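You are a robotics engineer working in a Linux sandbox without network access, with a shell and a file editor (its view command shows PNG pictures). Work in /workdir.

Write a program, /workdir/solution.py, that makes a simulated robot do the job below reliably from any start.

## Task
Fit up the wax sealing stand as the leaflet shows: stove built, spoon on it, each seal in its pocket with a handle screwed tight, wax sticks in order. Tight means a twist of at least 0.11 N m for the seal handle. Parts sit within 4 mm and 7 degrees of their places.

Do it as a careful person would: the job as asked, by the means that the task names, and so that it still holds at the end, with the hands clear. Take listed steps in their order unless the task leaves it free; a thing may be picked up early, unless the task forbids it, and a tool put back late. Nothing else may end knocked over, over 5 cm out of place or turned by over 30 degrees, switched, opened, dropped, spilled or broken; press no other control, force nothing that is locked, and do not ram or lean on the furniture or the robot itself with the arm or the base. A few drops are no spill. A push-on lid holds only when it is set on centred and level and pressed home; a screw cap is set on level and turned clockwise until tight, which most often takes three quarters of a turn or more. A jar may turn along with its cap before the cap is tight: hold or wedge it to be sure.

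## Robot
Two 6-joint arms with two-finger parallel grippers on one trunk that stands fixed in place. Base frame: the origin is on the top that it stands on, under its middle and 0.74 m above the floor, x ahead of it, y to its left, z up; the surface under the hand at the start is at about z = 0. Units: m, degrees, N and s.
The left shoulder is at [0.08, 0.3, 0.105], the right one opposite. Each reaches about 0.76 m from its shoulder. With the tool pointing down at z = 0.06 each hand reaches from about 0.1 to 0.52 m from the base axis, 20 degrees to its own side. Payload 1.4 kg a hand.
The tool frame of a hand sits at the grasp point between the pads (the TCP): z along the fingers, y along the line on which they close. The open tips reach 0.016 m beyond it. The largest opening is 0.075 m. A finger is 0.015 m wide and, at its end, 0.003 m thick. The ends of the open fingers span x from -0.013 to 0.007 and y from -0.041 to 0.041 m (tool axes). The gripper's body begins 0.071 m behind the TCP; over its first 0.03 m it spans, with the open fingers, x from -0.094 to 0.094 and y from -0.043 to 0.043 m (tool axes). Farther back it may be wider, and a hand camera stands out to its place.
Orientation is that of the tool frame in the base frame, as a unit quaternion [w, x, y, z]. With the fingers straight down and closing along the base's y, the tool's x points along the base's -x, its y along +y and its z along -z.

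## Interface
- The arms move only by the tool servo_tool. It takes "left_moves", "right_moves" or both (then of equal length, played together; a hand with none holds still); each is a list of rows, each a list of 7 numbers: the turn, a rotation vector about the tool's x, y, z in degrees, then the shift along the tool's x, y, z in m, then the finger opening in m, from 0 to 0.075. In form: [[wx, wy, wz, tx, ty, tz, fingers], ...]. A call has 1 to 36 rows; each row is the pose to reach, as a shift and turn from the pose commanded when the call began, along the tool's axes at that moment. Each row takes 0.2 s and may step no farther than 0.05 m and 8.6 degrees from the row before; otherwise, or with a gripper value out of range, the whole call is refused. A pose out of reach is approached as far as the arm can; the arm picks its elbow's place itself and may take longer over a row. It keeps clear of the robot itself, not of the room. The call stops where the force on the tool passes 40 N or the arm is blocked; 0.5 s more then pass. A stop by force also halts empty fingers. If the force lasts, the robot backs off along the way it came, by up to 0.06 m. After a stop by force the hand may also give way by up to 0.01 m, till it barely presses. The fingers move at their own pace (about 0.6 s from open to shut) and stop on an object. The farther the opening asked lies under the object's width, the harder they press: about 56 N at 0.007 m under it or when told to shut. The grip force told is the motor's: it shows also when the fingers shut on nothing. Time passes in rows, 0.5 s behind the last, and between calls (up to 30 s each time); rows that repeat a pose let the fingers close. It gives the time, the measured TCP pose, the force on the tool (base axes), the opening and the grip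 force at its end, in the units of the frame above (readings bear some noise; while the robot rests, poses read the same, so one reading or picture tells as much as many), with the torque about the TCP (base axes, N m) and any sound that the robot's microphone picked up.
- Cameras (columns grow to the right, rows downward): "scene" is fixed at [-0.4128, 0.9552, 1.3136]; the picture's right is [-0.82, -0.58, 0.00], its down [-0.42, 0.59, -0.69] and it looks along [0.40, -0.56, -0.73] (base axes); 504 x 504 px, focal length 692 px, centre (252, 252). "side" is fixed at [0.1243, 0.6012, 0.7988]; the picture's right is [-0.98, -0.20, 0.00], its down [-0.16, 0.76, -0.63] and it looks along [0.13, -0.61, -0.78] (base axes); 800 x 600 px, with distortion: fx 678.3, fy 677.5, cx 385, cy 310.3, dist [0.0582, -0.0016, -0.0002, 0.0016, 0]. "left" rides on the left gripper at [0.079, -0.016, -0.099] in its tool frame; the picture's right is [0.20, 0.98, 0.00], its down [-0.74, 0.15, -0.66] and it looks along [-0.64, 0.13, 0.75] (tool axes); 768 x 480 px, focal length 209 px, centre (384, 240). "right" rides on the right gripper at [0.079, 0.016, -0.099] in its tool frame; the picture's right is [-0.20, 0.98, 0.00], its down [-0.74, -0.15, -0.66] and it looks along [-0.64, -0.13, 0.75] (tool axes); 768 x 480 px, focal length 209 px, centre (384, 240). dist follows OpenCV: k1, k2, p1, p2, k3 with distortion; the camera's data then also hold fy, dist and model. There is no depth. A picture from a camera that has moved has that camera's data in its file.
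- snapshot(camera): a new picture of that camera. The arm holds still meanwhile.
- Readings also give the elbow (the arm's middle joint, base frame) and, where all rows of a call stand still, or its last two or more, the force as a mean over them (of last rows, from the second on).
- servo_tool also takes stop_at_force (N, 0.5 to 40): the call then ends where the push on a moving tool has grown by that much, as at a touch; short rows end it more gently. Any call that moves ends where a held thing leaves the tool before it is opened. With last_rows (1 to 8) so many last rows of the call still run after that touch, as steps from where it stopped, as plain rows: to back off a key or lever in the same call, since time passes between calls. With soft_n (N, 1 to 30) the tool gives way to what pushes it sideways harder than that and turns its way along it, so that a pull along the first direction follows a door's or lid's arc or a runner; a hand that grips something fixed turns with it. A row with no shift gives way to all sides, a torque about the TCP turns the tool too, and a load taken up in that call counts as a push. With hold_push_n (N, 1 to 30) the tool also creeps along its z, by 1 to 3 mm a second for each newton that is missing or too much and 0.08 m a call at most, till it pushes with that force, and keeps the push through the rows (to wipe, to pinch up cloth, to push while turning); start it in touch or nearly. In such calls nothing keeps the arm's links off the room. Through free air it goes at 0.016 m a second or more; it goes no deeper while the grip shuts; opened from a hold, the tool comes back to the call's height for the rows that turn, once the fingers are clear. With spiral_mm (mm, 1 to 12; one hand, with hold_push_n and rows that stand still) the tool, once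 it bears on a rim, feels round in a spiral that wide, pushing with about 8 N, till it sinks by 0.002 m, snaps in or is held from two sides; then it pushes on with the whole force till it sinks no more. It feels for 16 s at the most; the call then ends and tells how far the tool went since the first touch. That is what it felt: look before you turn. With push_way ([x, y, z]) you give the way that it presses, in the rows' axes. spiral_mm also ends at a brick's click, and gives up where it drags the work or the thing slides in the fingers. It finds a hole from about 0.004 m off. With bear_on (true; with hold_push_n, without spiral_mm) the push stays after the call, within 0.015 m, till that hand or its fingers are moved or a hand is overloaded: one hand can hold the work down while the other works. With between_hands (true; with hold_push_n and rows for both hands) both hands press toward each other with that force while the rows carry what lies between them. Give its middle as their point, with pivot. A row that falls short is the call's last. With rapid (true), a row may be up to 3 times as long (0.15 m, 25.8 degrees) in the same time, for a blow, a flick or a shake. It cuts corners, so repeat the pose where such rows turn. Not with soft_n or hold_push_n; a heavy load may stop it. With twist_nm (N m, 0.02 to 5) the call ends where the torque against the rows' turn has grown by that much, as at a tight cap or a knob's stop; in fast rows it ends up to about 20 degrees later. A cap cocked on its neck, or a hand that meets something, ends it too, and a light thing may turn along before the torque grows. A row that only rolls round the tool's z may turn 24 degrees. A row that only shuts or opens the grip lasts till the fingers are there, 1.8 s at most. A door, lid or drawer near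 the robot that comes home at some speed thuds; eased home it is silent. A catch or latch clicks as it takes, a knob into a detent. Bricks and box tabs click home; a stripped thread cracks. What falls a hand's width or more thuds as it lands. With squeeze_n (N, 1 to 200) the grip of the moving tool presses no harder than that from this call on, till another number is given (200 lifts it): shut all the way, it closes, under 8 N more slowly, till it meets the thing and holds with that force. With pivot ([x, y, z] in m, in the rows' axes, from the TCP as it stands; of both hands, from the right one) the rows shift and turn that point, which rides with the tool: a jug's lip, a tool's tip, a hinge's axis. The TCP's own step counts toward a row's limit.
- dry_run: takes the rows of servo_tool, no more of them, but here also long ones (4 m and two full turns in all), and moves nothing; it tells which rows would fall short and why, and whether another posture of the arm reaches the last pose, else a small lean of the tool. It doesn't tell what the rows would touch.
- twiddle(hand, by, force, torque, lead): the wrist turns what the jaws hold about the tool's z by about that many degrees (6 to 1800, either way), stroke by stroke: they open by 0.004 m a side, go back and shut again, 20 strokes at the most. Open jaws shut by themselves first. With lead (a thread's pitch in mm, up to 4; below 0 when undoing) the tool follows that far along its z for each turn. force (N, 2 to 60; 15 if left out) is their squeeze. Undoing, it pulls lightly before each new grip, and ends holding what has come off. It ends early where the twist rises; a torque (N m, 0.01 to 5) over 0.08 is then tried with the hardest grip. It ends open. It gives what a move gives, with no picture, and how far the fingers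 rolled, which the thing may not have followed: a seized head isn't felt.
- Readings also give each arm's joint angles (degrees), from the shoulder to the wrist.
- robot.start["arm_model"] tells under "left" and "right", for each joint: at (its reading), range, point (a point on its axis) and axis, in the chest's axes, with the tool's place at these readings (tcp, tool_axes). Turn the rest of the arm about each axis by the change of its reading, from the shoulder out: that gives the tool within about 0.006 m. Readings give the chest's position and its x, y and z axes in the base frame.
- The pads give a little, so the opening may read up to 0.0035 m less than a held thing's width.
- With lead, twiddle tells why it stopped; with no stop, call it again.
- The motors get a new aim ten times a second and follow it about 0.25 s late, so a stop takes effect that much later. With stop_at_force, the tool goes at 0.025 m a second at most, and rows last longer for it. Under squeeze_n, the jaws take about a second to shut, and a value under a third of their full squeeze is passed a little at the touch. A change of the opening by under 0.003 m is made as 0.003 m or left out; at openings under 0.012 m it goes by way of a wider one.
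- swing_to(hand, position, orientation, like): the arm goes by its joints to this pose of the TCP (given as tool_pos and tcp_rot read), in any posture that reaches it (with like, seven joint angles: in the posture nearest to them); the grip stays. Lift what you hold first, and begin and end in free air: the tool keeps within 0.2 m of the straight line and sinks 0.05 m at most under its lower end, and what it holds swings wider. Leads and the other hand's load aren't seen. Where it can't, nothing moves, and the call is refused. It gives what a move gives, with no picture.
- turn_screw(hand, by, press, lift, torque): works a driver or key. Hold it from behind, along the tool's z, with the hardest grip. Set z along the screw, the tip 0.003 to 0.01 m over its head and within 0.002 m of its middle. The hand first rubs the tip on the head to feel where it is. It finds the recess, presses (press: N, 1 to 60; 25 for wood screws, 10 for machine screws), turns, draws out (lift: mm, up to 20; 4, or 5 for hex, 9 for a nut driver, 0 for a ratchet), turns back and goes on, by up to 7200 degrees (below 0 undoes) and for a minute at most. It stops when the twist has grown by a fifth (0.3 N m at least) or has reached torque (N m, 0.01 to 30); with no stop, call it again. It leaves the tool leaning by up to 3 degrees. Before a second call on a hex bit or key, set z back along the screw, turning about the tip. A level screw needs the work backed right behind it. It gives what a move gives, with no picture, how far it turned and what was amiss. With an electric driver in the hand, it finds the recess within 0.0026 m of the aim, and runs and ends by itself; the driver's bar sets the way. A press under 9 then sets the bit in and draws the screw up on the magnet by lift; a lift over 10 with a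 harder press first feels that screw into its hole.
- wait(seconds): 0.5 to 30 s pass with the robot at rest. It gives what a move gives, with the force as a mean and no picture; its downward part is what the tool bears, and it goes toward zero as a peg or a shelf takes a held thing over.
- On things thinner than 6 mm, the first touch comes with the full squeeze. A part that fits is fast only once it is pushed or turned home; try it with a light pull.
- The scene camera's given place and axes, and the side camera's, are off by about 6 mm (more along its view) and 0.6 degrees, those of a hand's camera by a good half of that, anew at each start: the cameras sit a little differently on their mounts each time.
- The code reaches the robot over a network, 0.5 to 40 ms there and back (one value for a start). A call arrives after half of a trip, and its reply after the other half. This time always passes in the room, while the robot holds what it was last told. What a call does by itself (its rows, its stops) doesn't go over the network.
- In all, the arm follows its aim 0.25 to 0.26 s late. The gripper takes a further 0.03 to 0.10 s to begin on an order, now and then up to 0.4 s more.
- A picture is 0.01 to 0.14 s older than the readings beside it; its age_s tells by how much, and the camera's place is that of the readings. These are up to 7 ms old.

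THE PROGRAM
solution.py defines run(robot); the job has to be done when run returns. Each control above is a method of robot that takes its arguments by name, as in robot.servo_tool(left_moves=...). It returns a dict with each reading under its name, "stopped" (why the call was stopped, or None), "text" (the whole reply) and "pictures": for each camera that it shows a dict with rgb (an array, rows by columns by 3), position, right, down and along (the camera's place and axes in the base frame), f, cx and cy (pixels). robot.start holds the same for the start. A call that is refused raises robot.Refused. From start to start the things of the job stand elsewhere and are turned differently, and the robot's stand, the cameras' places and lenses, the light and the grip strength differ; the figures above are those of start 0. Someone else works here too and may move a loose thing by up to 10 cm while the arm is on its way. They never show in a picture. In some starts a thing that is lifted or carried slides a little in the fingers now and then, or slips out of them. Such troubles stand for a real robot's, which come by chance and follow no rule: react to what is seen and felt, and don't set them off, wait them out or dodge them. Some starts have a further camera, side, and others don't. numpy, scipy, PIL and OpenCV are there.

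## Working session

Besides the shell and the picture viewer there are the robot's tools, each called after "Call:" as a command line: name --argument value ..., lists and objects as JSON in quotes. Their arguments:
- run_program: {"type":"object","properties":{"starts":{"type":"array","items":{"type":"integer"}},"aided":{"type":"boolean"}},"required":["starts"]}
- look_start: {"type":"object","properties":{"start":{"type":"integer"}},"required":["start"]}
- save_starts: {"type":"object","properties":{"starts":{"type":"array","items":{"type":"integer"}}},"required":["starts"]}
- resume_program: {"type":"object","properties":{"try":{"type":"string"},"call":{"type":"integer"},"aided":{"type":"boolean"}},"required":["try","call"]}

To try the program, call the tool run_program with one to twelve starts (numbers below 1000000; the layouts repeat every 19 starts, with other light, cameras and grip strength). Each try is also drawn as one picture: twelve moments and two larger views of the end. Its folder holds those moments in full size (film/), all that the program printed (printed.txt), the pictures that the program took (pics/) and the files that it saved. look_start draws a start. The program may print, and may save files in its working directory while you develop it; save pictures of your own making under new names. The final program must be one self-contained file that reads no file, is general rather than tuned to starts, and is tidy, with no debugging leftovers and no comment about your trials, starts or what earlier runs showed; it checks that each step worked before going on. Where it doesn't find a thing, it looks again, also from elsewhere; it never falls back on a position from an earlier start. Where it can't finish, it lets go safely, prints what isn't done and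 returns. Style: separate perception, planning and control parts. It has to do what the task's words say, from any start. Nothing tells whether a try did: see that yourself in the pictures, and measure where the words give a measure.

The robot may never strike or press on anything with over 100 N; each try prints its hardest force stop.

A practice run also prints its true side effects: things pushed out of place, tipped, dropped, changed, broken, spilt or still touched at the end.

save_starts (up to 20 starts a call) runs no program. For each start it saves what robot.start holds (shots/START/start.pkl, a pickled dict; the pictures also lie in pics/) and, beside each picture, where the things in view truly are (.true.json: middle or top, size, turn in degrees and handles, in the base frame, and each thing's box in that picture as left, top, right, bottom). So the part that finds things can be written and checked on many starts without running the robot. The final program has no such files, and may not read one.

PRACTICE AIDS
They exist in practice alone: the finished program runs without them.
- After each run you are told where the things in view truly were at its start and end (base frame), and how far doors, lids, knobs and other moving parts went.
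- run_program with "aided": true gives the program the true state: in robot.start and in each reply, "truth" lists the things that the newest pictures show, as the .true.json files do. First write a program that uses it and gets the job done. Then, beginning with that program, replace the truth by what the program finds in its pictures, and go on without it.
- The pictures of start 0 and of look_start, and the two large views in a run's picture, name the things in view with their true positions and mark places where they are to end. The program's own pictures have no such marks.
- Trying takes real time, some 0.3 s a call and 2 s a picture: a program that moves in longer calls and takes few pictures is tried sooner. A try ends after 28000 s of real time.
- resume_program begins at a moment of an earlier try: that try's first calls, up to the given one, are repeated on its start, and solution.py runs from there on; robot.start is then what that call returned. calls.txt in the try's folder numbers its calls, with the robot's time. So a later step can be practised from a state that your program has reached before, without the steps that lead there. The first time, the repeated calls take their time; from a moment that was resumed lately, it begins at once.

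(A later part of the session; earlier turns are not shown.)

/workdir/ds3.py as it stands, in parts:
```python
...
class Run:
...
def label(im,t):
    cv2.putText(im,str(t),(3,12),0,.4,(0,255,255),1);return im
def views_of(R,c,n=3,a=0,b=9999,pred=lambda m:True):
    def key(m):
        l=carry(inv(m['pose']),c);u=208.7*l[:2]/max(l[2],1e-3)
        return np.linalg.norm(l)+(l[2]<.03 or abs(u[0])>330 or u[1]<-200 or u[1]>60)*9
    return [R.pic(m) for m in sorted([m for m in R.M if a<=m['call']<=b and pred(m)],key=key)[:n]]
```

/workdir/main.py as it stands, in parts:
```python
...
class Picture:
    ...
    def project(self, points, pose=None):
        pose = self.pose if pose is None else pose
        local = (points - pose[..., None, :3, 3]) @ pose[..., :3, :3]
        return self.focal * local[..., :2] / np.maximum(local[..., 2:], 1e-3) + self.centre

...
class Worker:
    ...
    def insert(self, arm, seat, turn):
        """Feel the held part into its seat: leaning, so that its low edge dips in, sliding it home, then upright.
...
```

```bash
cd /workdir && cat src/10_things.py
```

```text
# =========================================================================================== the things of the job

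STAND_AHEAD = np.array([0.38, 0.0])  # in the robot's frame: where the search for the stand begins
BOARD_TOP, STAND_TOP, RACK_TOP = 0.009, 0.039, 0.025
BOARD = rectangle(0.165, 0.38) + [-0.06, 0]
TABLE = rectangle(0.32, 0.53) + [-0.06, 0]  # as much of it as matters
STAND = rectangle(0.068, 0.14)
GRID = 0.02
STOVE = np.array([0.025, 0.04])
TRIPOD = ring(0.0265, count=3, start=rad(-90))
STICK_HOLES = {'red': np.array([-0.044, 0.112]), 'green': np.array([-0.044, 0.072]), 'blue': np.array([-0.044, 0.032])}
POCKETS = {'square': np.array([0.036, -0.04]), 'hexagon': np.array([0.036, -0.106]), 'oval': np.array([-0.032, -0.073])}
SEAL_FACES = {'square': rectangle(0.011), 'hexagon': ring(0.0145, count=6, start=rad(30)),
              'oval': ring(0.01, 0.0165, 20)}
OPENINGS = ([ring(0.0195) + STOVE] + [1.03 * SEAL_FACES[name] + POCKETS[name] for name in POCKETS]
            + [ring(0.0042, count=8) + STOVE + hole for hole in TRIPOD]
            + [rectangle(0.0058) + hole for hole in STICK_HOLES.values()])
RACK_XS, LEG_RACK_Y, STICK_RACK_Y = (-0.03, 0.015, 0.06), 0.2, 0.265
RACKS = [rectangle(0.058, 0.0131) + [0.015, y] for y in (LEG_RACK_Y, STICK_RACK_Y)]
LYING = frame(rotation=spin(Y, np.pi / 2))

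STAND_SHAPE = Shape(prism(STAND, BOARD_TOP, STAND_TOP),
                    prism(ring(0.003, count=8) + [0.025, 0.12], STAND_TOP, 0.077),
                    prism(rectangle(0.011, 0.003) + [0.025, 0.12], 0.077, 0.083),
                    *[prism(rectangle(0.002, 0.003) + [x, 0.12], 0.083, 0.093) for x in (0.016, 0.034)])
FITTINGS_SHAPE = Shape(prism(rectangle(0.015, 0.008) + [-0.145, 0.1], 0, 0.015),
                       *[prism(rack, 0, RACK_TOP) for rack in RACKS],
                       *[prism(ring(0.003, count=6) + [x, -0.27], 0, 0.016) for x in (-0.06, 0, 0.06)])
BOARD_SHAPE = Shape(prism(BOARD, 0, BOARD_TOP), *FITTINGS_SHAPE.solids)
BOARD_LABEL = rectangle(0.02, 0.06) + [-0.205, 0.305]
LEAFLET_FOOT, LEAFLET_TOP, LEAFLET_BACK = np.array([0.12, 0, 0]), np.array([0.272, 0, 0.265]), 0.32
LEAFLET_WIDTH, LEAFLET_PLAY, LEAFLET_DRAWING = 0.42, 0.07, np.array([-0.172, -0.032])  # the dark view from above, in y
UNSEEN_SHAPE = Shape(prism(TABLE, 0, 0.036), prism(rectangle(0.058, 0.045) + [0.015, 0.233], 0, 0.1))
SURROUNDS_SHAPE = Shape(*[prism(rectangle(0.5, 0.05) + [-0.1, y], 0, 0.6) for y in (-0.63, 0.63)])  # never looked at
ROBOT_SHAPE = Shape(prism(ring(0.06, count=12), 0, 0.07), prism(ring(0.03, count=8), 0, 0.5),
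                    *[prism(rectangle(0.045, 0.1) + [0.06, y], 0, 0.02) for y in (-0.3, 0.3)],
                    *[prism(ring(0.06, count=8) + [0.065, y], 0, 0.15) for y in (-0.3, 0.3)])


def leaflet_shape(width):
    rows = np.linspace(LEAFLET_FOOT, LEAFLET_TOP, 40)
    return Shape(Solid([at_height(rectangle((LEAFLET_BACK - x) / 2, width / 2) + [(LEAFLET_BACK + x) / 2, 0], z)
                        for x, _, z in rows]))


# Colours against the board's, as the logarithms of red over green, green, and blue over green: means and spreads.
COLOURS = {'board': ([0, 0, 0], [0.06, 0.35, 0.06]), 'white': ([0.24, 0.45, -0.21], [0.06, 0.3, 0.08]),
           'walnut': ([0.49, -0.66, -0.37], [0.08, 0.35, 0.1]), 'brass': ([0.5, -0.2, -0.93], [0.16, 0.5, 0.28]),
           'copper': ([0.78, -0.5, -0.59], [0.2, 0.6, 0.19]), 'beech': ([0.45, 0.1, -0.48], [0.08, 0.3, 0.1]),
           'black': ([0.2, -0.75, -0.1], [0.06, 0.35, 0.06]), 'maroon': ([0.85, -0.75, -0.15], [0.18, 0.3, 0.09]),
           'red': ([1.34, -0.98, -0.14], [0.25, 0.35, 0.13]), 'green': ([-0.4, -0.51, -0.49], [0.26, 0.3, 0.12]),
           'blue': ([-0.15, -0.51, 0.43], [0.19, 0.3, 0.14])}
AKIN = [{'red', 'maroon'}, {'copper', 'beech'}, {'copper', 'brass'}]  # easily taken for each other
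TINT = {name: number for number, name in enumerate([*COLOURS, 'rim', 'hidden'])}

FULL_OPENING = 0.075
# A fingertip's outline as the hand camera sees it, and the finger's hull: tool x, distance outward of the pad, tool z.
FINGER_OUTLINE = 1e-3 * np.array([[-22.6, -0.4, -6.9], [-3.5, -0.9, 13.9], [6.5, -0.5, 14.9], [7.5, 1.7, 14.2],
                                  [7.6, 6.4, -12.5], [7.7, 16.3, -36.5]])
FINGER_HULLS = [1e-3 * np.array([[-3.5, 0, 14.5], [7.5, 0, 14.8], [7.5, 1.8, 14.4], [7.6, 6.4, -12.5], [7.6, 0, -12.5],
                                 [-27, 0, -12.5]]),
                1e-3 * np.array([[7.6, 6.4, -12.5], [7.6, 0, -12.5], [-27, 0, -12.5], [8, 0, -66], [8, 30, -66],
                                 [-70, 0, -66], [-70, 30, -66]])]
BODY_HULL = np.array(list(itertools.product((-0.08, 0.0), (-0.06, 0.06), (-0.064, -0.1))))


def on_finger(points, side, opening):
    return np.c_[points[:, 0], side * (points[:, 1] + opening / 2), points[:, 2]]


def finger_points(depths):
    """Points on a finger's pad and on its back, at depths along the tool's z."""
    knots = [-0.066, -0.0365, -0.0125, 0.015]
    points = []
    for z in depths:
        rear = np.interp(z, knots, [-0.07, -0.047, -0.027, -0.0035])
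        thick = np.interp(z, knots, [0.03, 0.0163, 0.0064, 0.002])
        points += [(x, w, z) for x in np.linspace(rear, 0.0076, int((0.0076 - rear) / 0.007) + 2) for w in (0, thick)]
    return np.array(points)


def block_points(low, high, step=0.02):
    axes = [np.linspace(a, b, int((b - a) / step) + 2) for a, b in zip(low, high)]
    points = np.array(list(itertools.product(*axes)))
    return points[((points == low) | (points == high)).any(1)]


FINGER = finger_points([0.015, 0.01, 0.004, -0.003, -0.0125, -0.023, -0.0365, -0.05])
HAND = np.vstack([block_points([-0.09, -0.052, -0.1], [0.008, 0.052, -0.068]),
                  block_points([-0.074, -0.03, -0.19], [-0.014, 0.03, -0.12], 0.035),
                  block_points([0.068, -0.03, -0.128], [0.105, 0.03, -0.088], 0.025)])
WRIST = block_points([-0.03, -0.03, -0.03], [0.08, 0.03, 0.1], 0.04)
# Balls (x, y, z, radius) that the robot keeps clear of its own body: the camera, the gripper's body, the fingers.
HAND_BALLS = np.array([(0.088, 0, -0.107, 0.03)]
                      + [(x, y, -0.08, 0.03) for x in (-0.085, -0.04, 0.005) for y in (-0.045, 0, 0.045)]
                      + [(x, side * y, z, 0.005) for side in (-1, 1)
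                         for x, y, z in [(0.005, 0.04, 0.012), (0.008, 0.05, -0.03), (-0.03, 0.045, -0.02)]])


@dataclass
class Grasps:
    tools: np.ndarray  # tool poses in the part's frame
    widths: np.ndarray
    costs: np.ndarray

    def __add__(self, other):
        return Grasps(*(np.concatenate(pair) for pair in zip(vars(self).values(), vars(other).values())))

    def __getitem__(self, index):
        return Grasps(self.tools[index], self.widths[index], self.costs[index])


def pinches(places, width, reach, rise, pitches=range(-20, 41, 10), cost=0.0):
    """Grasps at places whose y is the closing line and whose z is up. The fingertips come down to reach under a place,
    and the pads bear up to rise over it."""
    pad = finger_points(np.linspace(0.015, -0.03, 46))[::2]
    tools = []
    for pitch in rad(pitches):
        points = carry(tool_pose((0, 0, 0), 0, pitch), pad)
        bearing = points[points[:, 2] <= points[:, 2].min() + reach + rise]
        tools.append(tool_pose((-bearing[:, 0].mean(), 0, -reach - points[:, 2].min()), 0, pitch))
    tools = (np.reshape(places, (-1, 1, 4, 4)) @ np.array(tools)).reshape(-1, 4, 4)
    return Grasps(tools, np.full(len(tools), width), np.full(len(tools), cost))


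ROUND = 24  # so many turns stand for all turns of a round part
ANY_PITCH = range(-30, 31, 15)


def turns(count, start=0.0):
    return frame(rotation=spin(Z, start + np.arange(count) * 2 * np.pi / count))


def raised(z):
    return frame(np.multiply.outer(z, Z))


def sideways(heights, count):
    """Places on the axis of a part that lies on one of so many sides, either way round."""
    return raised(heights)[..., None, None, :, :] @ turns(count)[:, None] @ inv(LYING) @ turns(2)


@dataclass(eq=False)
class Kind:
    """A kind of part. Its frame lies at the middle of its foot, as it stands in the finished stand."""
    name: str
    shape: Shape
    symmetry: np.ndarray  # turns that leave it looking the same
    grasps: Grasps
    rests: np.ndarray     # its poses on level ground, the usual one first
    spots: np.ndarray     # points in it, each with the tint that shows there
    squeeze: float = 55
    rack: float = None    # the y of the rack in which it is stored
    roller: np.ndarray = None  # a point on the axis along its x about which it can roll between the pads

    @cached_property
    def middle(self):
        return carry(self.symmetry, (self.shape.corners.min(0) + self.shape.corners.max(0)) / 2).mean(0)

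    @cached_property
    def reach(self):
        """How far it stands out from each axis through its middle."""
        return np.linalg.norm(np.cross((self.shape.corners - self.middle)[:, None], np.eye(3)), axis=2).max(0)

    @property
    def stores(self):
        return frame(np.reshape([(x, self.rack, BOARD_TOP) for x in RACK_XS if self.rack], (-1, 3)))

    def nearest_up(self, poses):
        """The direction in the part that points up in the level rest nearest to each pose."""
        ups = poses[..., 2, :3]
        if len(self.symmetry) == ROUND:
            rests = carry(frame(rotation=spin(Z, heading(ups))), np.abs(self.rests[:, 2, :3]))
        else:
            rests = (self.rests[:, None] @ self.symmetry)[..., 2, :3].reshape(-1, 3) + 0 * ups[..., None, :]
        nearest = np.sum(rests * ups[..., None, :], -1).argmax(-1)
        return np.take_along_axis(rests, nearest[..., None, None], -2)[..., 0, :]

    def doubt(self, pose, shift, turn):
        """The covariance of a pose, from spreads of the middle (m) and of the turns about it (degrees)."""
        return doubt(shift, turn, lever=pose[:3, :3] @ self.middle)

    def lean(self, poses):
        """How far poses are tilted out of a level rest."""
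        return angle_between(poses[..., 2, :3], self.nearest_up(poses))

    def aligned(self, pose, like):
        """Of the poses in which it looks as it does in one, the nearest to another."""
        turn = inv(pose) @ like
        angle = np.arctan2(turn[1, 0] - turn[0, 1], turn[0, 0] + turn[1, 1])
        left = 0 if len(self.symmetry) == ROUND else wrap(angle, 2 * np.pi / len(self.symmetry))
        return pose @ frame(rotation=spin(Z, angle - left))

    def near(self, pose, other, shift, turn):
        """Whether two poses agree within a shift of the middle and a turn in degrees."""
        miss = gap(self.aligned(pose, other) @ frame(self.middle), other @ frame(self.middle))
        return np.linalg.norm(miss[:3]) < shift and np.linalg.norm(miss[3:]) < rad(turn)


def resting(shape, *tilts):
    """Poses on the ground z = 0 with the middle over the origin, for turns given as rotation vectors in degrees."""
    middle, rotations = (shape.corners.min(0) + shape.corners.max(0)) / 2, rot(rad(tilts))
    return np.array([frame(np.r_[-(turn @ middle)[:2], -(shape.corners @ turn[2]).min()], turn) for turn in rotations])


def spots(**groups):
    return np.vstack([np.c_[points, np.full(len(points), TINT[colour])] for colour, points in groups.items()])


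def hoops(*profile, count=4):
    """Points on rings, given as pairs of height and radius."""
    return np.vstack([at_height(ring(radius, count=count, start=k), z) for k, (z, radius) in enumerate(profile)])


def tea_light():
    shape = Shape(lathe([(0, 0.019), (0.0148, 0.019)], count=28))
    return Kind('tea light', shape, turns(ROUND), pinches(raised(0.0128) @ turns(ROUND), 0.038, 0.004, 0.002),
                resting(shape, (0, 0, 0)), spots(white=hoops((0.0145, 0.0155), (0.0145, 0.008), count=7),
                                                 rim=hoops((0.0148, 0.0187), count=16)), squeeze=15)


def stove_leg():
    shape = Shape(lathe([(0, 0.004), (0.061, 0.004)], count=12),
                  lathe([(0.061, 0.0023), (0.065, 0.002), (0.069, 0.0005)], count=8))
    grasps = (pinches(raised(0.05) @ turns(ROUND), 0.008, 0.01, 0.01, range(0, 41, 10))
              + pinches(sideways(0.048, ROUND), 0.008, 0.0032, 0.002, range(-40, 1, 10), 0.5)
              + pinches(sideways([0.003, 0.018, 0.033, 0.048, 0.058], ROUND), 0.008, 0.0025, 0.002, ANY_PITCH, 2))
    return Kind('stove leg', shape, turns(ROUND), grasps, resting(shape, (0, 90, 0), (0, 0, 0)),
                spots(brass=np.outer(np.linspace(0.003, 0.06, 16), Z)), rack=LEG_RACK_Y)


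def stove_plate():
    corners = np.vstack([corner + 0.0077 * ring(1, count=12, start=heading(corner) - rad(60))[:5] for corner in TRIPOD])
    holes = [ring(0.0132)] + [ring(0.0027, count=8) + corner for corner in TRIPOD]
    shape = Shape(prism(corners, 0, 0.008, [(at_height(hole, 0.008), 1) for hole in holes]))
    across = turns(3)[:, None] @ frame((0, -0.0066, 0.004)) @ turns(2)
    return Kind('stove plate', shape, turns(3), pinches(across, 0.055, 0.0032, 0.004, range(-10, 31, 10)),
                resting(shape, (0, 0, 0)), spots(black=at_height(along_edges(0.88 * corners, 0.009)[0], 0.006)))


def seal(name, count, width, start):
    face = SEAL_FACES[name]
    shape = Shape(prism(face, 0, 0.018), lathe([(0.018, 0.003), (0.027, 0.003)], count=10))
    grasps = (pinches(raised(0.014) @ turns(count, start), width, 0.004, 0.004)
              + pinches(raised(0.023) @ turns(ROUND), 0.006, 0.004, 0.004, range(-10, 31, 10), 0.6)
              + pinches(sideways(0.012, count), np.ptp(face[:, 1]), 0.004, 0.004, range(-50, 51, 10), 1)
              + pinches(sideways(0.0135, count) @ turns(1, rad(90)), 0.027, 0.005, 0.003, ANY_PITCH, 2))
    inner = along_edges(0.8 * face, 0.009)[0][::3 if name == 'oval' else 1]
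    return Kind(f'{name} seal', shape, turns(count), grasps, resting(shape, (0, 0, 0), (0, 90, 0)),
                spots(brass=np.vstack([at_height(inner, 0.003), at_height(inner, 0.016), 0.021 * Z, 0.025 * Z])))


def seal_handle():
    profile = [(14, 7), (19, 6), (26, 6.7), (36, 8.9), (45, 11.6), (51, 12.9), (57, 13.1), (62.5, 12),
               (67.5, 9.2), (70.6, 4)]
    shape = Shape(lathe([(0, 0.008), (0.014, 0.008)], [(at_height(ring(0.004, count=10), 0), -1)], 16),
                  lathe(1e-3 * np.array(profile), count=16))
    grasps = (pinches(raised(0.055) @ turns(ROUND), 0.026, 0.008, 0.004, range(0, 41, 10))
              + pinches(sideways(0.055, ROUND), 0.026, 0.008, 0.004, range(-40, 41, 10))
              + pinches(sideways(0.055, ROUND), 0.026, 0.0035, 0.004, range(-40, 41, 10), 2)
              + pinches(sideways(0.007, ROUND), 0.016, 0.005, 0.004, range(-40, 41, 10), 2))
    return Kind('seal handle', shape, turns(ROUND), grasps, resting(shape, (0, 84.5, 0), (0, 0, 0)),
                spots(brass=hoops((0.003, 0.005), (0.01, 0.005)),
                      maroon=hoops((0.02, 0.004), (0.032, 0.006), (0.044, 0.009), (0.055, 0.01), (0.066, 0.006))))


def melting_spoon():
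    shape = Shape(lathe([(0, 0.004), (0.006, 0.0086), (0.012, 0.0107)]),
                  lathe([(0.012, 0.017), (0.0135, 0.017)], [(at_height(ring(0.0114), 0.0135), 1)]),
                  prism(rectangle(0.015, 0.0025) + [0.03, 0], 0.012, 0.0135),
                  lathe([(0.045, 0.0048), (0.048, 0.006), (0.098, 0.006), (0.102, 0.0036)], count=12,
                        pose=raised(0.0117) @ LYING))
    along = frame([(x, 0, 0.0117) for x in (0.056, 0.064)])[:, None, None]
    rolls = frame(rotation=spin(X, rad(np.arange(-40, 41, 10))))[:, None]
    places = along @ rolls @ turns(2)
    grasps = pinches(places, 0.012, 0.005, 0.002) + pinches(places, 0.012, 0.003, 0.002, cost=1)
    grasps.costs += 0.7 * (grasps.tools[:, 0, 0] > 0)  # the fingers hide the bowl from the camera
    copper = np.vstack([hoops((0.013, 0.014), count=10), [(x, 0, 0.013) for x in (0.022, 0.03, 0.038)]])
    beech = carry(raised(0.0117) @ LYING, hoops(*[(z, 0.003) for z in np.linspace(0.049, 0.098, 7)], count=2))
    return Kind('melting spoon', shape, turns(1), grasps, resting(shape, (0, 3.4, 0)),
                spots(copper=copper, beech=beech), roller=0.0117 * Z)


def wax_stick(colour):
    shape = Shape(prism(rectangle(0.0053), 0, 0.09))
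    grasps = (pinches(raised(0.076) @ turns(4), 0.011, 0.01, 0.01, range(0, 41, 10))
              + pinches(sideways(0.07, 4), 0.011, 0.0045, 0.003, range(-40, 1, 10), 0.5)
              + pinches(sideways(np.linspace(0.005, 0.085, 6), 4), 0.011, 0.002, 0.003, ANY_PITCH, 2))
    wax = np.vstack([at_height(rectangle(0.004), z) for z in np.linspace(0.02, 0.087, 5)])
    return Kind(f'{colour} wax stick', shape, turns(4), grasps, resting(shape, (0, 90, 0), (0, 0, 0)),
                spots(**{colour: wax}), squeeze=25, rack=STICK_RACK_Y)


TEA_LIGHT, LEG, PLATE, HANDLE, SPOON = tea_light(), stove_leg(), stove_plate(), seal_handle(), melting_spoon()
SEALS = {'square': seal('square', 4, 0.022, 0), 'hexagon': seal('hexagon', 6, 0.025, rad(30)),
         'oval': seal('oval', 2, 0.02, rad(90))}
STICKS = {colour: wax_stick(colour) for colour in STICK_HOLES}


class Trouble(Exception):
    """A step did not go as planned."""


class Refusal(Trouble):
    """A move was not begun."""


class Impasse(Trouble):
    """A step could not be planned."""


BORNE_OUT = 0.32  # the least share of its edges that pictures show of a part where it truly is


@dataclass(eq=False)
class Seat:
    """A part's place in the stand's frame, and the way into it."""
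    kind: Kind
    pose: np.ndarray
    depth: float         # how far the part sinks from the first touch on
    tilt: float = 0.0    # the lean at which its leading edge is slid home; negative where it goes over a stud
    leads: tuple = tuple(range(0, 360, 30))  # the directions in which it can be slid, in degrees
    thread: float = 0.0  # how far it is then screwed down
    covers: tuple = ()   # the seats that have to be filled first
    borne_out: float = BORNE_OUT  # higher where a part that is stuck askew looks much as if it sat right

    @property
    def doubt(self):
        return self.kind.doubt(self.pose, [0.0008, 0.0008, 0.0008 + self.thread / 4], [1.2, 1.2, 2])

    def snapped(self, pose):
        """The pose in this seat that a pose comes close to; None if there is none."""
        exact = self.kind.aligned(shifted(self.pose, np.clip(pose[2, 3] - self.pose[2, 3], -self.thread, 0) * Z), pose)
        return exact if self.kind.near(pose, exact, 0.003, 5.5) else None


@dataclass(eq=False)
class Part:
    kind: Kind
    pose: np.ndarray = None   # in the cell, or in the stand's frame if it has a seat; None while it is held or lost
    doubt: np.ndarray = None  # that pose's covariance
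    seat: Seat = None
    last: np.ndarray = None   # its pose in the cell when it was lost
    tight: bool = False


def sunk(kind, place, depth, tilt, *leads):
    return Seat(kind, frame((*place, STAND_TOP - depth)), depth, rad(tilt), *leads)


DIAGONALS = (45, 135, 225, 315)
THREAD_PITCH = 0.001


def leaflet_order():
    """The seats in the order in which the leaflet fills them; of the legs, the far one comes first."""
    stove = [sunk(TEA_LIGHT, STOVE, 0.006, 5)] + [sunk(LEG, STOVE + hole, 0.0195, 10) for hole in TRIPOD[[1, 0, 2]]]
    plate = Seat(PLATE, frame((*STOVE, 0.0808)), 0.008, covers=tuple(stove))
    seals = [sunk(SEALS[name], POCKETS[name], 0.0078, 8, leads)
             for name, leads in [('square', DIAGONALS), ('hexagon', range(30, 360, 60)), ('oval', (90, 270))]]
    handles = [Seat(HANDLE, seat.pose @ raised(0.0222), 0.0048, -rad(8), thread=0.004, covers=(seat,))
               for seat in seals]
    spoon = Seat(SPOON, frame((*STOVE, 0.0778), spin(X, rad(1.5)) @ spin(Z, np.pi / 2)), 0.011, covers=(plate,),
                 borne_out=0.5)
    sticks = [sunk(STICKS[colour], hole, 0.02, 8, DIAGONALS) for colour, hole in STICK_HOLES.items()]
    return [*stove, plate, *seals, *handles, spoon, *sticks]


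SEATS = leaflet_order()
```

```bash
cd /workdir && cat tmp/drops.py; ./py tmp/drops.py 2>&1 | tail -60
```

```text
import pickle,glob,numpy as np
np.set_printoptions(suppress=True,precision=3,linewidth=200)
for d in sorted(glob.glob('/workdir/runs/02[2-4]*')):
    try: L=pickle.load(open(d+'/log.pkl','rb'))
    except: continue
    for i,(n,a,r) in enumerate(L):
        if r.get('stopped') and 'left the tool' in r['stopped']:
            s='right' if 'right_moves' in a else 'left'
            g=max(j for j in range(i) if 'squeeze_n' in L[j][1] and L[j][1].get(s+'_moves',[[1]*7])[0][6]==0)
            p=[L[j][2] for j in range(i) if 'time_s' in L[j][2]][-1]
            print(d[-12:],i,r['stopped'][11:18],'of',len(a[s+'_moves']),'grip at',L[g][2][s+'_tool_pos'],'w',L[g][2][s+'_opening'],'F',L[g][2][s+'_gripper_force'],'t since %.1f'%(r['time_s']-L[g][2]['time_s']),'rise',np.subtract(r[s+'_tool_pos'],L[g][2][s+'_tool_pos']),r.get('sound',''))
/022_start39 196 row 8 ( of 14 grip at [0.4944, -0.1758, 0.0419] w 0.0062 F 51.0 t since 4.7 rise [-0.034  0.154  0.069] 
/022_start41 671 row 5 ( of 31 grip at [0.378, 0.2039, 0.0913] w 0.0103 F 28.3 t since 4.3 rise [-0.059  0.022  0.115] 
23_start1012 437 row 26  of 36 grip at [0.2235, -0.294, 0.0268] w 0.0244 F 58.2 t since 8.9 rise [0.185 0.07  0.12 ] 
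/023_start39 191 row 5 ( of 14 grip at [0.492, -0.1755, 0.042] w 0.0062 F 51.3 t since 4.1 rise [-0.011  0.08   0.06 ] 
/023_start39 299 row 5 ( of 30 grip at [0.4037, -0.2654, 0.027] w 0.0245 F 50.7 t since 4.5 rise [0.01  0.032 0.051] 
/023_start40 52 row 10  of 22 grip at [0.284, 0.2922, 0.0345] w 0.0368 F 9.6 t since 5.9 rise [ 0.068 -0.088  0.105] 
/023_start40 292 row 6 ( of 8 grip at [0.3953, -0.2795, 0.0252] w 0.0246 F 52.8 t since 1.5 rise [-0.     0.     0.029] 
24_start2000 209 row 6 ( of 13 grip at [0.4942, -0.2791, 0.0448] w 0.0063 F 58.4 t since 4.5 rise [-0.02   0.074  0.072] 
24_start2004 201 row 6 ( of 13 grip at [0.3795, -0.1888, 0.0436] w 0.0061 F 56.2 t since 4.4 rise [0.018 0.101 0.069] 
24_start2005 178 row 8 ( of 25 grip at [0.159, -0.0542, 0.03] w 0.0542 F 57.0 t since 5.0 rise [0.012 0.024 0.124] 
24_start2005 220 row 8 ( of 26 grip at [0.1108, -0.1061, 0.0224] w 0.0542 F 57.1 t since 4.9 rise [0.012 0.02  0.132] 
24_start2005 547 row 25  of 28 grip at [0.5414, -0.3295, 0.0252] w 0.0244 F 56.8 t since 8.7 rise [-0.313  0.043  0.027] 
24_start2008 242 row 8 ( of 8 grip at [0.2985, -0.2622, 0.0427] w 0.0063 F 58.6 t since 2.0 rise [-0.    -0.     0.028] 
24_start2011 188 row 6 ( of 8 grip at [0.3527, -0.1907, 0.0448] w 0.0063 F 51.8 t since 1.5 rise [-0.002 -0.     0.027] 
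```

View /workdir/runs/026_start3006/film/11_1186s.png

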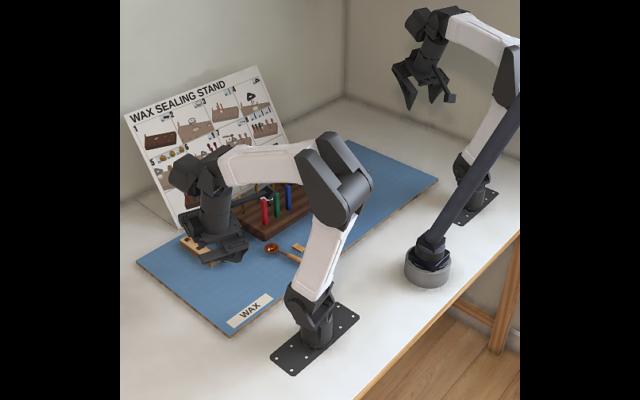

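```bash
cd /workdir && cat ds3.py && cat src/35_scene.py src/30_fit.py
```

```text
from ds2 import *
class Run:
    def __init__(s,run):
        d=s.d=glob.glob(f'/workdir/runs/{run}')[0];s.L=pickle.load(open(d+'/log.pkl','rb'));s.M=pickle.load(open(d+'/pics.pkl','rb'))
        files=[f for f in sorted(glob.glob(d+'/pics/*.png'),key=lambda f:int(f.split('/')[-1].split('_')[0])) if '/000_' not in f]
        s.F=dict(zip([i for i,l in enumerate(s.L) if l[0]=='snapshot'],files))
        s.S=next((np.array(t['centre'])*[1,1,0] for n,k,r in s.L for t in r.get('truth',[]) if t['name']=='sealing stand'),None)
    def pic(s,m):
        data=dict(s.L[m['call']][2]['pictures'][m['side']]);data['rgb']=cv2.imread(s.F[m['call']])[...,::-1]
        p=Picture(data,m['mount'],m['opening']);p.pose,p.located,p.meta,p.file,p.call=m['pose'],m['located'],m,s.F[m['call']],m['call']
        p.truth=[dict(t,centre=np.array(t['centre'])-s.S) for t in s.L[m['call']][2].get('truth',[])]
        return p
    def pics(s,a,b): return [s.pic(m) for m in s.M if a<=m['call']<=b]
    def scene(s,p):
        sc=Scene();sc.landmarks.stand=p.meta['stand'].copy();sc.unseen=[];sc.robot=frame([-s.S[0],-s.S[1],0]);return sc
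def label(im,t):
    cv2.putText(im,str(t),(3,12),0,.4,(0,255,255),1);return im
def views_of(R,c,n=3,a=0,b=9999,pred=lambda m:True):
    def key(m):
        l=carry(inv(m['pose']),c);u=208.7*l[:2]/max(l[2],1e-3)
        return np.linalg.norm(l)+(l[2]<.03 or abs(u[0])>330 or u[1]<-200 or u[1]>60)*9
    return [R.pic(m) for m in sorted([m for m in R.M if a<=m['call']<=b and pred(m)],key=key)[:n]]
class Scene:
    """Where everything is believed to be."""

    def __init__(self):
        self.landmarks = Landmarks()
        self.leaflet = leaflet_shape(LEAFLET_WIDTH + 2 * LEAFLET_PLAY), np.eye(4)
        self.robot = frame(np.r_[-STAND_AHEAD, 0])
        self.unseen = [(UNSEEN_SHAPE, np.eye(4))]
        # Parts that are sought together are found in this order, the plainest first.
        kinds = *STICKS.values(), *[LEG] * 3, *[HANDLE] * 3, SPOON, PLATE, *SEALS.values(), TEA_LIGHT
        self.parts = [Part(kind) for kind in kinds]

    @property
    def stand(self):
        return level_frame(*self.landmarks.stand)

    def pose(self, part):
        return self.stand @ part.pose if part.seat else part.pose

    def lose(self, part, last):
        part.pose, part.seat, part.last, part.tight = None, None, last, False

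    def occupant(self, seat):
        return next((part for part in self.parts if part.seat is seat), None)

    def covered(self, part):
        return any(other.seat and part.seat in other.seat.covers for other in self.parts)

    def accept(self, part, seat):
        """Count a loose part as seated if it is where a seat would have it."""
        exact = None if part.pose is None else seat.snapped(inv(self.stand) @ part.pose)
        if exact is not None:
            part.pose, part.doubt, part.seat = exact, seat.doubt, seat
        return exact is not None

    def loose(self, without=()):
        """The shapes and poses of the parts that lie or sit somewhere."""
        return [(part.kind.shape, self.pose(part)) for part in self.parts
                if part.pose is not None and part not in without]

    def bodies(self, without=()):
        """Everything to keep clear of, with the lost parts where they were last."""
        lost = [(part.kind.shape, part.last) for part in self.parts if part.last is not None]
        return [(BOARD_SHAPE, np.eye(4)), (STAND_SHAPE, self.stand), (ROBOT_SHAPE, self.robot),
                (SURROUNDS_SHAPE, np.eye(4)), self.leaflet] + self.unseen + lost + self.loose(without)

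    def ground(self, margin):
        """Points just over the open ground, up to a margin around the board."""
        xs, ys = (np.arange(low - margin, high + margin + 1e-3, 0.04) for low, high in zip(BOARD[2], BOARD[0]))
        points = at_height(np.array(list(itertools.product(xs, ys))), 0)
        points[:, 2] = np.maximum(self.floor(points), BOARD_TOP) + 0.005
        covered = (points[:, 0] > LEAFLET_FOOT[0] - 0.02) & (np.abs(points[:, 1]) < LEAFLET_WIDTH / 2)
        return points[~covered & (ROBOT_SHAPE.distance(carry(inv(self.robot), points)) > 0.01)]

    def floor(self, points):
        """The height of the table, the board or the stand under points."""
        on_board = ((points[..., :2] < BOARD[0]) & (points[..., :2] > BOARD[2])).all(-1)
        on_stand = (np.abs(carry(inv(self.stand), points)[..., :2]) < STAND[0]).all(-1)
        return np.where(on_stand, STAND_TOP, BOARD_TOP * on_board)

    def dropped(self, kind, poses):
        """Poses raised or lowered till the part touches the floor."""
        corners = carry(poses, kind.shape.corners[::1 + len(kind.shape.corners) // 60])
        return shifted(poses, (self.floor(corners) - corners[..., 2]).max(-1)[..., None] * Z)

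    def screens(self, pose, without=()):
        """What may hide something at a pose from the camera."""
        near = [body for body in self.loose(without) if np.linalg.norm(body[1][:3, 3] - pose[:3, 3]) < 0.13]
        return [(FITTINGS_SHAPE, np.eye(4)), (STAND_SHAPE, self.stand)] + near

    def examine(self, kind, pose, covariance, pictures, without=()):
        """Fit a part that is supposed to be at a pose."""
        views = [(picture, picture.pose) for picture in pictures]
        return fit_shape(kind.shape, pose, covariance, views, self.screens(pose, without))

    def track(self, part, pictures):
        """Refine a part's pose by pictures; it is lost if they belie it, or if it has left its seat."""
        kind, pose, seat = part.kind, self.pose(part), part.seat
        fit = self.examine(kind, pose, part.doubt, sharpest(pictures, kind, pose), [part])
        log('    track', kind.name, fmt(gap(kind.aligned(fit.pose, pose), pose)), fit.count, '%.2f' % fit.support)
        if fit.count >= 20:
            part.pose, part.seat = kind.aligned(fit.pose, pose), None
            if fit.support < (seat.borne_out if seat else BORNE_OUT) or seat and not self.accept(part, seat):
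                self.lose(part, pose)

    def place_leaflet(self, pictures):
        """Find how far the leaflet stands to the side, by the dark drawing near its foot."""
        shifts = np.arange(-LEAFLET_PLAY, LEAFLET_PLAY, 0.002)
        ys = shifts[:, None, None] + LEAFLET_DRAWING[:, None] + np.outer([1, -1], [-0.006, 0.006])
        rows = LEAFLET_FOOT + np.outer(np.linspace(0.12, 0.24, 6), LEAFLET_TOP - LEAFLET_FOOT)
        points = (rows + np.multiply.outer(ys, Y)[..., None, :]).reshape(-1, 3)
        total, count = np.zeros((2, len(shifts), 2))
        for picture in pictures:
            pixels = picture.project(points)
            shown = picture.within(picture.free, pixels) & ~STAND_SHAPE.crosses(points, picture.pose[:3, 3])
            column, row = np.clip(pixels.round(), 0, picture.size - 1).astype(int).T
            values = np.where(shown, picture.brightness[row, column], np.nan).reshape(*ys.shape, -1)
            steps = values[:, :, 0] - values[:, :, 1]
            total, count = total + np.nansum(steps, -1), count + np.isfinite(steps).sum(-1)
        contrast = (total / (count + 3)).min(1)
        log('leaflet', shifts[contrast.argmax()], contrast.max(), np.median(contrast))
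        if contrast.max() > 0.4:
            self.leaflet = leaflet_shape(LEAFLET_WIDTH + 0.015), frame(shifts[contrast.argmax()] * Y)


def match_edges(shape, pose, picture, camera, reach, screens):
    """A shape's edge points in view, the pixels where they are seen, their normals and their strengths."""
    points, directions = shape.outline(carry(inv(pose), camera[:3, 3]))
    outer = carry(pose, points)
    pixels, tangents, _ = picture.edge_frames(outer, directions @ pose[:3, :3].T, camera)
    shown = picture.within(picture.free, pixels) & ((outer - camera[:3, 3]) @ camera[:3, 2] > 0.02)
    for screen, place in screens:
        if shown.any():
            shown[shown] = ~screen.crosses(carry(inv(place), outer[shown]), carry(inv(place), camera[:3, 3]))
    if not shown.any():
        return points[shown], pixels[shown], pixels[shown], np.zeros(0)
    seen, strengths = find_steps(picture.rgb, pixels[shown], tangents[shown], reach)
    return points[shown], seen, normals_of(tangents[shown]), strengths


@dataclass
class Fit:
    pose: np.ndarray
    covariance: np.ndarray
    count: int      # edge points in view
    support: float  # the share of them that the pictures bear out


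def fit_shape(shape, guess, covariance, views, screens=(), play=0.0005, reaches=(4, 3, 2, 1.5), start=None):
    """Fit a shape's edges to views, given as pictures with camera poses that may each be off by some play.
    Screens are shapes that may hide it."""
    stiffness = block_diag(np.linalg.inv(covariance), np.eye(3 * len(views)) / play ** 2)
    pose, offsets = guess if start is None else start, np.zeros((len(views), 3))
    for reach in reaches:
        matches = [match_edges(shape, pose, picture, shifted(camera, offset), reach, screens)
                   for (picture, camera), offset in zip(views, offsets)]
        levers, strengths = np.vstack([match[0] for match in matches]), np.concatenate([match[3] for match in matches])
        for scale in (reach / 2, reach / 3, reach / 4):
            errors, slopes = zip(*[picture.misfit(shifted(camera, offset), carry(pose, points), seen, normals)
                                   for (picture, camera), offset, (points, seen, normals, _)
                                   in zip(views, offsets, matches)])
            by_views = block_diag(*[slope[:, :3] for slope in slopes])
            errors, slopes = np.concatenate(errors), -np.vstack(slopes)[:, :3]
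            slopes = np.c_[slopes, np.cross(levers @ pose[:3, :3].T, slopes), by_views]
            weighted = slopes.T * (robust_weights(errors, scale) * np.clip(strengths / 0.15 - 0.3, 0, 1) / 6)
            left = np.linalg.inv(weighted @ slopes + stiffness)
            step = -left @ (weighted @ errors + stiffness @ np.r_[gap(pose, guess), offsets.ravel()])
            pose, offsets = nudged(pose, step[:6]), offsets + step[6:].reshape(-1, 3)
    borne_out = np.clip(strengths / 0.1 - 0.4, 0, 1) * np.exp(-(errors / 0.9) ** 2)
    return Fit(pose, left[:6, :6], len(errors), borne_out.sum() / (len(errors) + 3))


SLIDES = raised(np.outer([0.004, 0.008, 0.012, 0.016, 0.02], [1, -1]).ravel())


def fit_in_hand(kind, pose, views, screens, tries):
    """Two fits of a held part, all in the tool's frame: where it was, and the best of some tries as if it had slid."""
    def play(slide, turn):
        covariance = doubt([slide, 0.0003, slide], [0.5, turn, 0.5], lever=-pose[:3, 3])
        if kind.roller is not None:
            covariance += doubt([0] * 3, [2 * turn, 0, 0], pose[:3, :3], pose[:3, :3] @ kind.roller)
        return covariance

    def better(fit, margin):
        return fit.support > best.support + margin and fit.count > 0.7 * kept.count

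    kept = best = fit_shape(kind.shape, pose, play(0.0007, 1.5), views, screens, 0.0001)
    if kept.support > 0.75 or not tries:
        return kept, best
    loose, draws = play(0.004, 8), np.random.default_rng(0)
    for _ in range(tries):
        step = draws.multivariate_normal(np.zeros(6), loose / 2) * draws.choice([0.4, 1])
        reaches = (8, 5, 3, 2, 1.5)[draws.integers(3):]
        fit = fit_shape(kind.shape, pose, loose, views, screens, 0.0001, reaches, nudged(best.pose, step))
        best = fit if better(fit, 0) else best
    if kind.rack:  # only its ends tell whether a rod has slid along itself
        fits = [fit_shape(kind.shape, slid, play(0.001, 3), views, screens, 0.0001) for slid in best.pose @ SLIDES]
        best = max((fit for fit in fits if better(fit, 0.035)), key=attrgetter('support'), default=best)
    return kept, best
```

```bash
cd /workdir && cat src/60_arm.py && cat tmp/rp.py tmp/tail.py
```

```text
# ========================================================================================================= control

@dataclass
class Load:
    part: Part
    pose: np.ndarray   # in the tool, by the last picture
    known: np.ndarray  # the same, as gripped or as last seen from the side
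    opening: float
    doubtful: bool = False  # it may have slid


def between(start, end, step, turn):
    """Poses on the straight way from start to end, the end included."""
    change = gap(end, start)
    count = int(max(np.linalg.norm(change[:3]) / step, np.linalg.norm(change[3:]) / turn)) + 1
    return [nudged(start, change * k / count) for k in range(1, count + 1)]


class Arm:
    """One arm: it moves the tool to true poses in the cell, and calibrates itself with each picture."""

    # The joints are springs toward their aims, with a friction that grows with their load.
    STIFFNESS, FRICTION, LOAD_FRICTION = np.array([80, 80, 80, 10, 10, 10]), [0.35, 0.27, 0.33, 0.05, 0.08, 0.07], 0.165
    DAMPING = np.array([0, 0, 0, 0.8, 0.8, 0.8])  # in rows: how much longer the wrist takes to follow
    LONGEST_ROW, WIDEST_ROW, MOST_ROWS, CALMING_ROWS = 0.043, rad(7.5), 36, 3

    def __init__(self, robot, side, scene):
        self.robot, self.side, self.scene = robot, side, scene
        start = robot.start
        self.kinematics = Kinematics(start['arm_model'][side], start['chest position'])
        self.calibration = Calibration(self.kinematics, STAND_AHEAD)
        self.joints, self.slack = self.kinematics.rest, np.zeros(6)
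        self.read(start)
        self.aim, self.bias, self.fingers = self.joints, np.zeros(6), FULL_OPENING
        axes = np.transpose([start['pictures'][side][key] for key in ('right', 'down', 'along')])
        self.mount = frame([0.0789, 0.016 if side == 'right' else -0.016, -0.0991],
                           rot(rotvec(self.kinematics.tool[:3, :3].T @ axes)))
        self.picture, self.blank, self.load = None, None, None

    # ---- readings

    def read(self, reply):
        turn = Rotation.from_quat(np.roll(reply[self.side + '_tcp_rot'], -1)).as_matrix()
        joints = self.kinematics.inverse(frame(reply[self.side + '_tool_pos'], turn))[0]
        self.calibration.travel(joints - self.joints)
        self.joints = joints
        self.opening, self.moment = reply[self.side + '_opening'], reply[self.side + '_moment']
        self.force = np.array(reply[self.side + '_force'])  # DEV

    @property
    def tool(self):
        return self.calibration.predict(self.joints, self.slack)

    @property
    def held(self):
        """The pose of the part in the hand."""
        return self.tool @ self.load.pose

    # ---- pictures

    def snap(self):
        return Picture(self.robot.snapshot(camera=self.side)['pictures'][self.side], self.mount, self.opening)

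    def look(self, picture=None):
        """Take a picture, find where it was taken from, and learn from that."""
        picture = picture or self.snap()
        guess, slopes, covariance = self.calibration.expect(self.joints, self.slack, self.mount)
        bodies = self.scene.loose() + ([(self.load.part.kind.shape, self.held)] if self.load else [])
        found = self.scene.landmarks.locate(picture, guess, covariance, bodies)
        if found:
            self.calibration.learn(slopes, covariance, *found)
        picture.located, picture.pose = bool(found), nudged(guess, found[0]) if found else guess
        self.picture = picture
        return picture

    def find_stand(self):
        """Tie the arm to the cell by a first picture of the stand."""
        picture = self.blank = self.snap()
        self.mount = picture.mount = fit_mount([picture], self.mount)
        guess, slopes, covariance = self.calibration.expect(self.joints, self.slack, self.mount)
        information = np.diag(np.r_[[0.005] * 3, rad([1.2] * 3)] ** -2)
        rough = gap(Landmarks.search(picture, guess, np.sqrt(np.diag(covariance))), guess)
        step = np.linalg.solve(np.linalg.inv(covariance) + information, information @ rough)
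        self.calibration.learn(slopes, covariance, step, information)
        if not self.look(picture).located:
            self.calibration = Calibration(self.kinematics, STAND_AHEAD)
        return picture.located

    # ---- motion

    def lag(self, joints, torques=0):
        """How far a moving joint trails its aim."""
        return (self.FRICTION + self.LOAD_FRICTION * np.abs(self.kinematics.loads(joints) - torques)) / self.STIFFNESS

    def path_of(self, tools):
        path = self.calibration.joints_for(tools)[0]
        if self.kinematics.room(path).min() < 0:
            raise Refusal('a pose is out of reach')
        return path

    def aims_for(self, start, path, torques):
        """Aims that lead the joints along a path and exert torques, in spite of friction, play and damping."""
        aims, at = [], start
        path, torques = (np.concatenate([values, [values[-1]] * self.CALMING_ROWS]) for values in (path, torques))
        speeds = np.gradient(np.vstack([start, path]), axis=0)[1:]
        for joints, speed, torque in zip(path, speeds, torques):
            moving = np.abs(joints - at) > rad(0.08)
            self.slack, at = np.where(moving, np.sign(joints - at), self.slack), np.where(moving, joints, at)
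            lead = (self.lag(joints, torque) + self.calibration.PLAY) * self.slack + self.DAMPING * speed
            aims.append(at + lead + torque / self.STIFFNESS + self.bias)
        return aims

    def send(self, aims, **options):
        """Play joint aims as rows; returns the reply of the last call."""
        poses, steps = [self.kinematics.forward(self.aim)[0]], [self.aim]
        for aim in aims:
            count = len(between(poses[-1], self.kinematics.forward(aim)[0], self.LONGEST_ROW, self.WIDEST_ROW))
            for step in np.linspace(steps[-1], aim, count + 1)[1:]:
                steps.append(step)
                poses.append(self.kinematics.forward(step)[0])
        for first in range(0, len(poses) - 1, self.MOST_ROWS):
            rows = inv(poses[first]) @ np.array(poses[first + 1:first + 1 + self.MOST_ROWS])
            rows = np.c_[deg(rotvec(rows[:, :3, :3])), rows[:, :3, 3], np.full(len(rows), self.fingers)]
            moves, postures = {self.side + '_moves': rows.tolist()}, np.array(steps[first + 1:first + 1 + len(rows)])
            try:
                self.rehearse(moves, postures)
                reply = self.robot.servo_tool(**moves, **options)
            except self.robot.Refused as refusal:
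                raise Refusal(str(refusal)) from refusal
            self.read(reply)
            self.aim = postures[-1]
            if reply['stopped'] or 'out of reach' in reply['text']:
                self.aim = self.joints + self.bias + (0 if reply['stopped'] else self.lag(self.joints) * self.slack)
                log('  STOP', reply['stopped'], self.opening, self.force)
                raise Trouble(reply['stopped'] or 'the arm fell short of a pose')
        return reply

    def rehearse(self, moves, postures):
        """Ask the robot beforehand about rows that come near its body or a joint's end."""
        if self.kinematics.elbow_room(postures).min() < 0.04 or self.kinematics.room(postures).min() < rad(2):
            short = re.search(r'fall short: row (\d+)', self.robot.dry_run(**moves)['text'])
            if short:
                self.kinematics.shun(postures[int(short[1]) - 1], 5)
                log('  refused', deg(self.kinematics.shunned[-1]), self.kinematics.elbow_room(self.kinematics.shunned[-1]))
                raise Refusal('the robot would be in its own way')

    def follow(self, path):
        """Move through free air along joint vectors, easing into the last."""
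        start = self.joints - self.calibration.PLAY * self.slack
        before = path[-2] if len(path) > 1 else start
        path = np.vstack([path[:-1], before + np.outer([0.7, 1.0], path[-1] - before)])
        reply = self.send(self.aims_for(start, path, 0 * path))
        surplus = self.aim - self.joints - self.lag(self.joints) * self.slack - self.bias
        self.bias = self.bias + np.where(np.abs(self.joints - start) > rad(0.4), 0.6, 0.3) * surplus.clip(-0.02, 0.02)
        return reply

    def line(self, *poses, step=0.02, turn=rad(5)):
        """Move the tool in straight lines through poses."""
        way = [self.tool]
        for pose in poses:
            way += between(way[-1], pose, step, turn)
        return self.follow(self.path_of(np.array(way[1:])))

    def travel(self, tool):
        """Move to a tool pose over whatever stands in the way."""
        return self.follow(plan_route(self, self.path_of(tool), self.fingers, Relief(self.scene.bodies())))

    def settle(self, goal, tolerance):
        """Bring the tool to the pose that goal() gives, by eye; returns how far it is off."""
        for _ in range(3):
            self.line(goal())
            self.look()
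            miss = np.linalg.norm(gap(self.tool, goal())[:3])
            if miss < tolerance:
                break
        return miss

    def press(self, stroke, point):
        """Move in touch. The stroke lists tool poses, each with the force to exert at a point of the tool."""
        poses, forces = (np.array(column) for column in zip(*stroke))
        path = self.path_of(poses)
        tools, points, axes = self.kinematics.forward(path)
        torques = np.sum(np.cross(axes, carry(tools, point) - points) * forces, -1).T
        return self.send(self.aims_for(path[0], path[1:], torques[1:]))

    def grip(self, opening, squeeze=200):
        self.fingers = float(np.clip(opening, 0, FULL_OPENING))
        return self.send([self.aim], squeeze_n=squeeze)


"""replay an unaided run through main.py to get my.txt, pics.pkl"""
import sys,pickle,os,glob,cv2,numpy as np
sys.path.insert(0,os.environ.get('CODE','/workdir'))
n=sys.argv[1];d='/workdir/runs/'+n
L=pickle.load(open(d+'/log.pkl','rb'))
files=[f for f in sorted(glob.glob(d+'/pics/*.png'),key=lambda f:int(f.split('/')[-1].split('_')[0])) if '/000_' not in f]
F=dict(zip([i for i,l in enumerate(L) if l[0]=='snapshot'],files))
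class R:
    start=L[0][2];i=0
    class Refused(Exception):pass
    def __getattr__(s,name):
        def f(**k):
            R.i+=1
            if R.i>=len(L): raise SystemExit('end of log')
            if L[R.i][0]!=name: raise SystemExit('deviates at %d'%R.i)
            r=dict(L[R.i][2])
            if 'refused' in r: raise R.Refused(r['refused'])
            if name=='snapshot': r['pictures']={k['camera']:dict(r['pictures'][k['camera']],rgb=cv2.imread(F[R.i])[...,::-1].copy())}
            return r
        return f
w='/workdir/tmp/rp/'+n;os.makedirs(w,exist_ok=True);os.chdir(w);open('my.txt','w').close()
import xp,main
main.dev_cap=lambda job:None
xp.wrapped(lambda robot:main.Job(robot).do())(R())
for f in ('my.txt','pics.pkl'): os.system(f'cp {f} {d}/{f}')
os.remove('log.pkl')
print(n,'replayed',R.i,len(L)-1)


class Logged:
    def __init__(s, robot): s._r = robot; s.log = [('start', {}, robot.start)]; s.start = robot.start; s.Refused = robot.Refused
    def __getattr__(s, n):
        f = getattr(s._r, n)
        def g(**k):
            try: r = f(**k)
            except s.Refused as e:
                s.log.append((n, k, {'refused': str(e)})); raise
            q = dict(r)
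            if 'pictures' in q: q['pictures'] = {c: {a: b for a, b in p.items() if a != 'rgb'} for c, p in r['pictures'].items()}
            s.log.append((n, k, q)); return r
        return g


def run(robot):
    import pickle
    robot = Logged(robot)
    try: Job(robot).do()
    finally: pickle.dump(robot.log, open('log.pkl', 'wb'))
```

```bash
cd /workdir && cat ds2.py | head -70; cat > tmp/lean.py <<'EOF'
import sys; sys.path.insert(0,'/workdir')
from ds3 import *
import main
main.log=lambda *a:print(*a)
R=Run('026_start3003')
c=np.array([-.060,.195,.023])
P=views_of(R,c,6,144,300)
ims=[]
for p in P:
    t=[t for t in p.truth if t['name']=='stove leg' and np.linalg.norm(t['centre']-c)<.01]
    print(p.call,p.located,t[:1])
    u=p.project(c[None])[0].round().astype(int)
    im=cv2.copyMakeBorder(cv2.imread(p.file),80,80,80,80,0)[u[1]:u[1]+160,u[0]:u[0]+160]
    ims.append(label(cv2.resize(im,None,fx=2.5,fy=2.5,interpolation=cv2.INTER_CUBIC),p.call))
cv2.imwrite('/workdir/tmp/v.png',np.vstack([np.hstack(ims[:3]),np.hstack(ims[3:])]))
EOF
./py tmp/lean.py
```

```text
import sys,pickle,glob,json
sys.path.insert(0,'/workdir')
from main import *
import main
main.log=lambda *a:print(*a)
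def load(run,sel=None):
    d=glob.glob(f'/workdir/runs/{run}*')[0];L=pickle.load(open(d+'/log.pkl','rb'));M=pickle.load(open(d+'/pics.pkl','rb'))
    files=[f for f in sorted(glob.glob(d+'/pics/*.png'),key=lambda f:int(f.split('/')[-1].split('_')[0])) if '/000_' not in f]
    snaps=[i for i,l in enumerate(L) if l[0]=='snapshot'];assert len(files)==len(snaps),(len(files),len(snaps));F=dict(zip(snaps,files));P=[]
    for n,m in enumerate(M):
        if sel is not None and n not in sel: continue
        data=dict(L[m['call']][2]['pictures'][m['side']]);data['rgb']=cv2.imread(F[m['call']])[...,::-1]
        p=Picture(data,m['mount'],m['opening']);p.pose,p.located,p.meta,p.file,p.n=m['pose'],m['located'],m,F[m['call']],n;P.append(p)
    T={}
    for n,k,r in L:
        for t in r.get('truth',[]): T.setdefault((t['name'],)+tuple(np.round(np.array(t['centre'][:2])/.01)),t)
    S=[np.array(t['centre'])*[1,1,0] for t in T.values() if t['name']=='sealing stand']
    return P,[dict(t,centre=np.array(t['centre'])-S[0]) for t in T.values()] if S else []
RUNS=['017_start%d'%i for i in (22,24,27,28,29,31,33,37)]
def crop(p,c,size=60,zoom=3,draw=()):
    u=p.project(np.array([c]))[0];A=np.array([[zoom,0,size*zoom/2-zoom*u[0]],[0,zoom,size*zoom/2-zoom*u[1]]])
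    im=cv2.warpAffine(np.clip(p.rgb,0,255).astype(np.uint8)[...,::-1].copy(),A,(int(size*zoom),)*2,flags=cv2.INTER_CUBIC)
    for shape,pose,col in draw:
        pts,_=shape.outline(carry(inv(pose),p.pose[:3,3]))
        for q in p.project(carry(pose,pts))@A[:,:2].T+A[:,2]: cv2.circle(im,tuple(np.round(q).astype(int)),0,col,-1)
    return im
def grid(ims,cols,out):
    ims=list(ims)+[0*ims[0]]*(-len(ims)%cols);cv2.imwrite(out,np.vstack([np.hstack(ims[i:i+cols]) for i in range(0,len(ims),cols)]))
KINDS={k.name:k for k in [TEA_LIGHT,PLATE,HANDLE,SPOON,LEG,*SEALS.values(),*STICKS.values()]}
def gt(): return {**pickle.load(open('/workdir/tmp/gt0.pkl','rb')),**pickle.load(open('/workdir/tmp/gt1.pkl','rb'))}
270 True [{'name': 'stove leg', 'centre': array([-0.1,  0.2,  0. ]), 'size': [0.008, 0.008, 0.069], 'yaw': -72.0, 'tilt': 111, 'foot_top_z': [0.006, 0.039]}]
268 True [{'name': 'stove leg', 'centre': array([-0.1,  0.2,  0. ]), 'size': [0.008, 0.008, 0.069], 'yaw': -72.0, 'tilt': 111, 'foot_top_z': [0.006, 0.039]}]
218 True [{'name': 'stove leg', 'centre': array([-0.1,  0.2,  0. ]), 'size': [0.008, 0.008, 0.069], 'yaw': -72.0, 'tilt': 111, 'foot_top_z': [0.006, 0.039]}]
245 True [{'name': 'stove leg', 'centre': array([-0.1,  0.2,  0. ]), 'size': [0.008, 0.008, 0.069], 'yaw': -72.0, 'tilt': 111, 'foot_top_z': [0.006, 0.039]}]
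243 True [{'name': 'stove leg', 'centre': array([-0.1,  0.2,  0. ]), 'size': [0.008, 0.008, 0.069], 'yaw': -72.0, 'tilt': 111, 'foot_top_z': [0.006, 0.039]}]
284 True [{'name': 'stove leg', 'centre': array([-0.1,  0.2,  0. ]), 'size': [0.008, 0.008, 0.069], 'yaw': -72.0, 'tilt': 111, 'foot_top_z': [0.006, 0.039]}]
```

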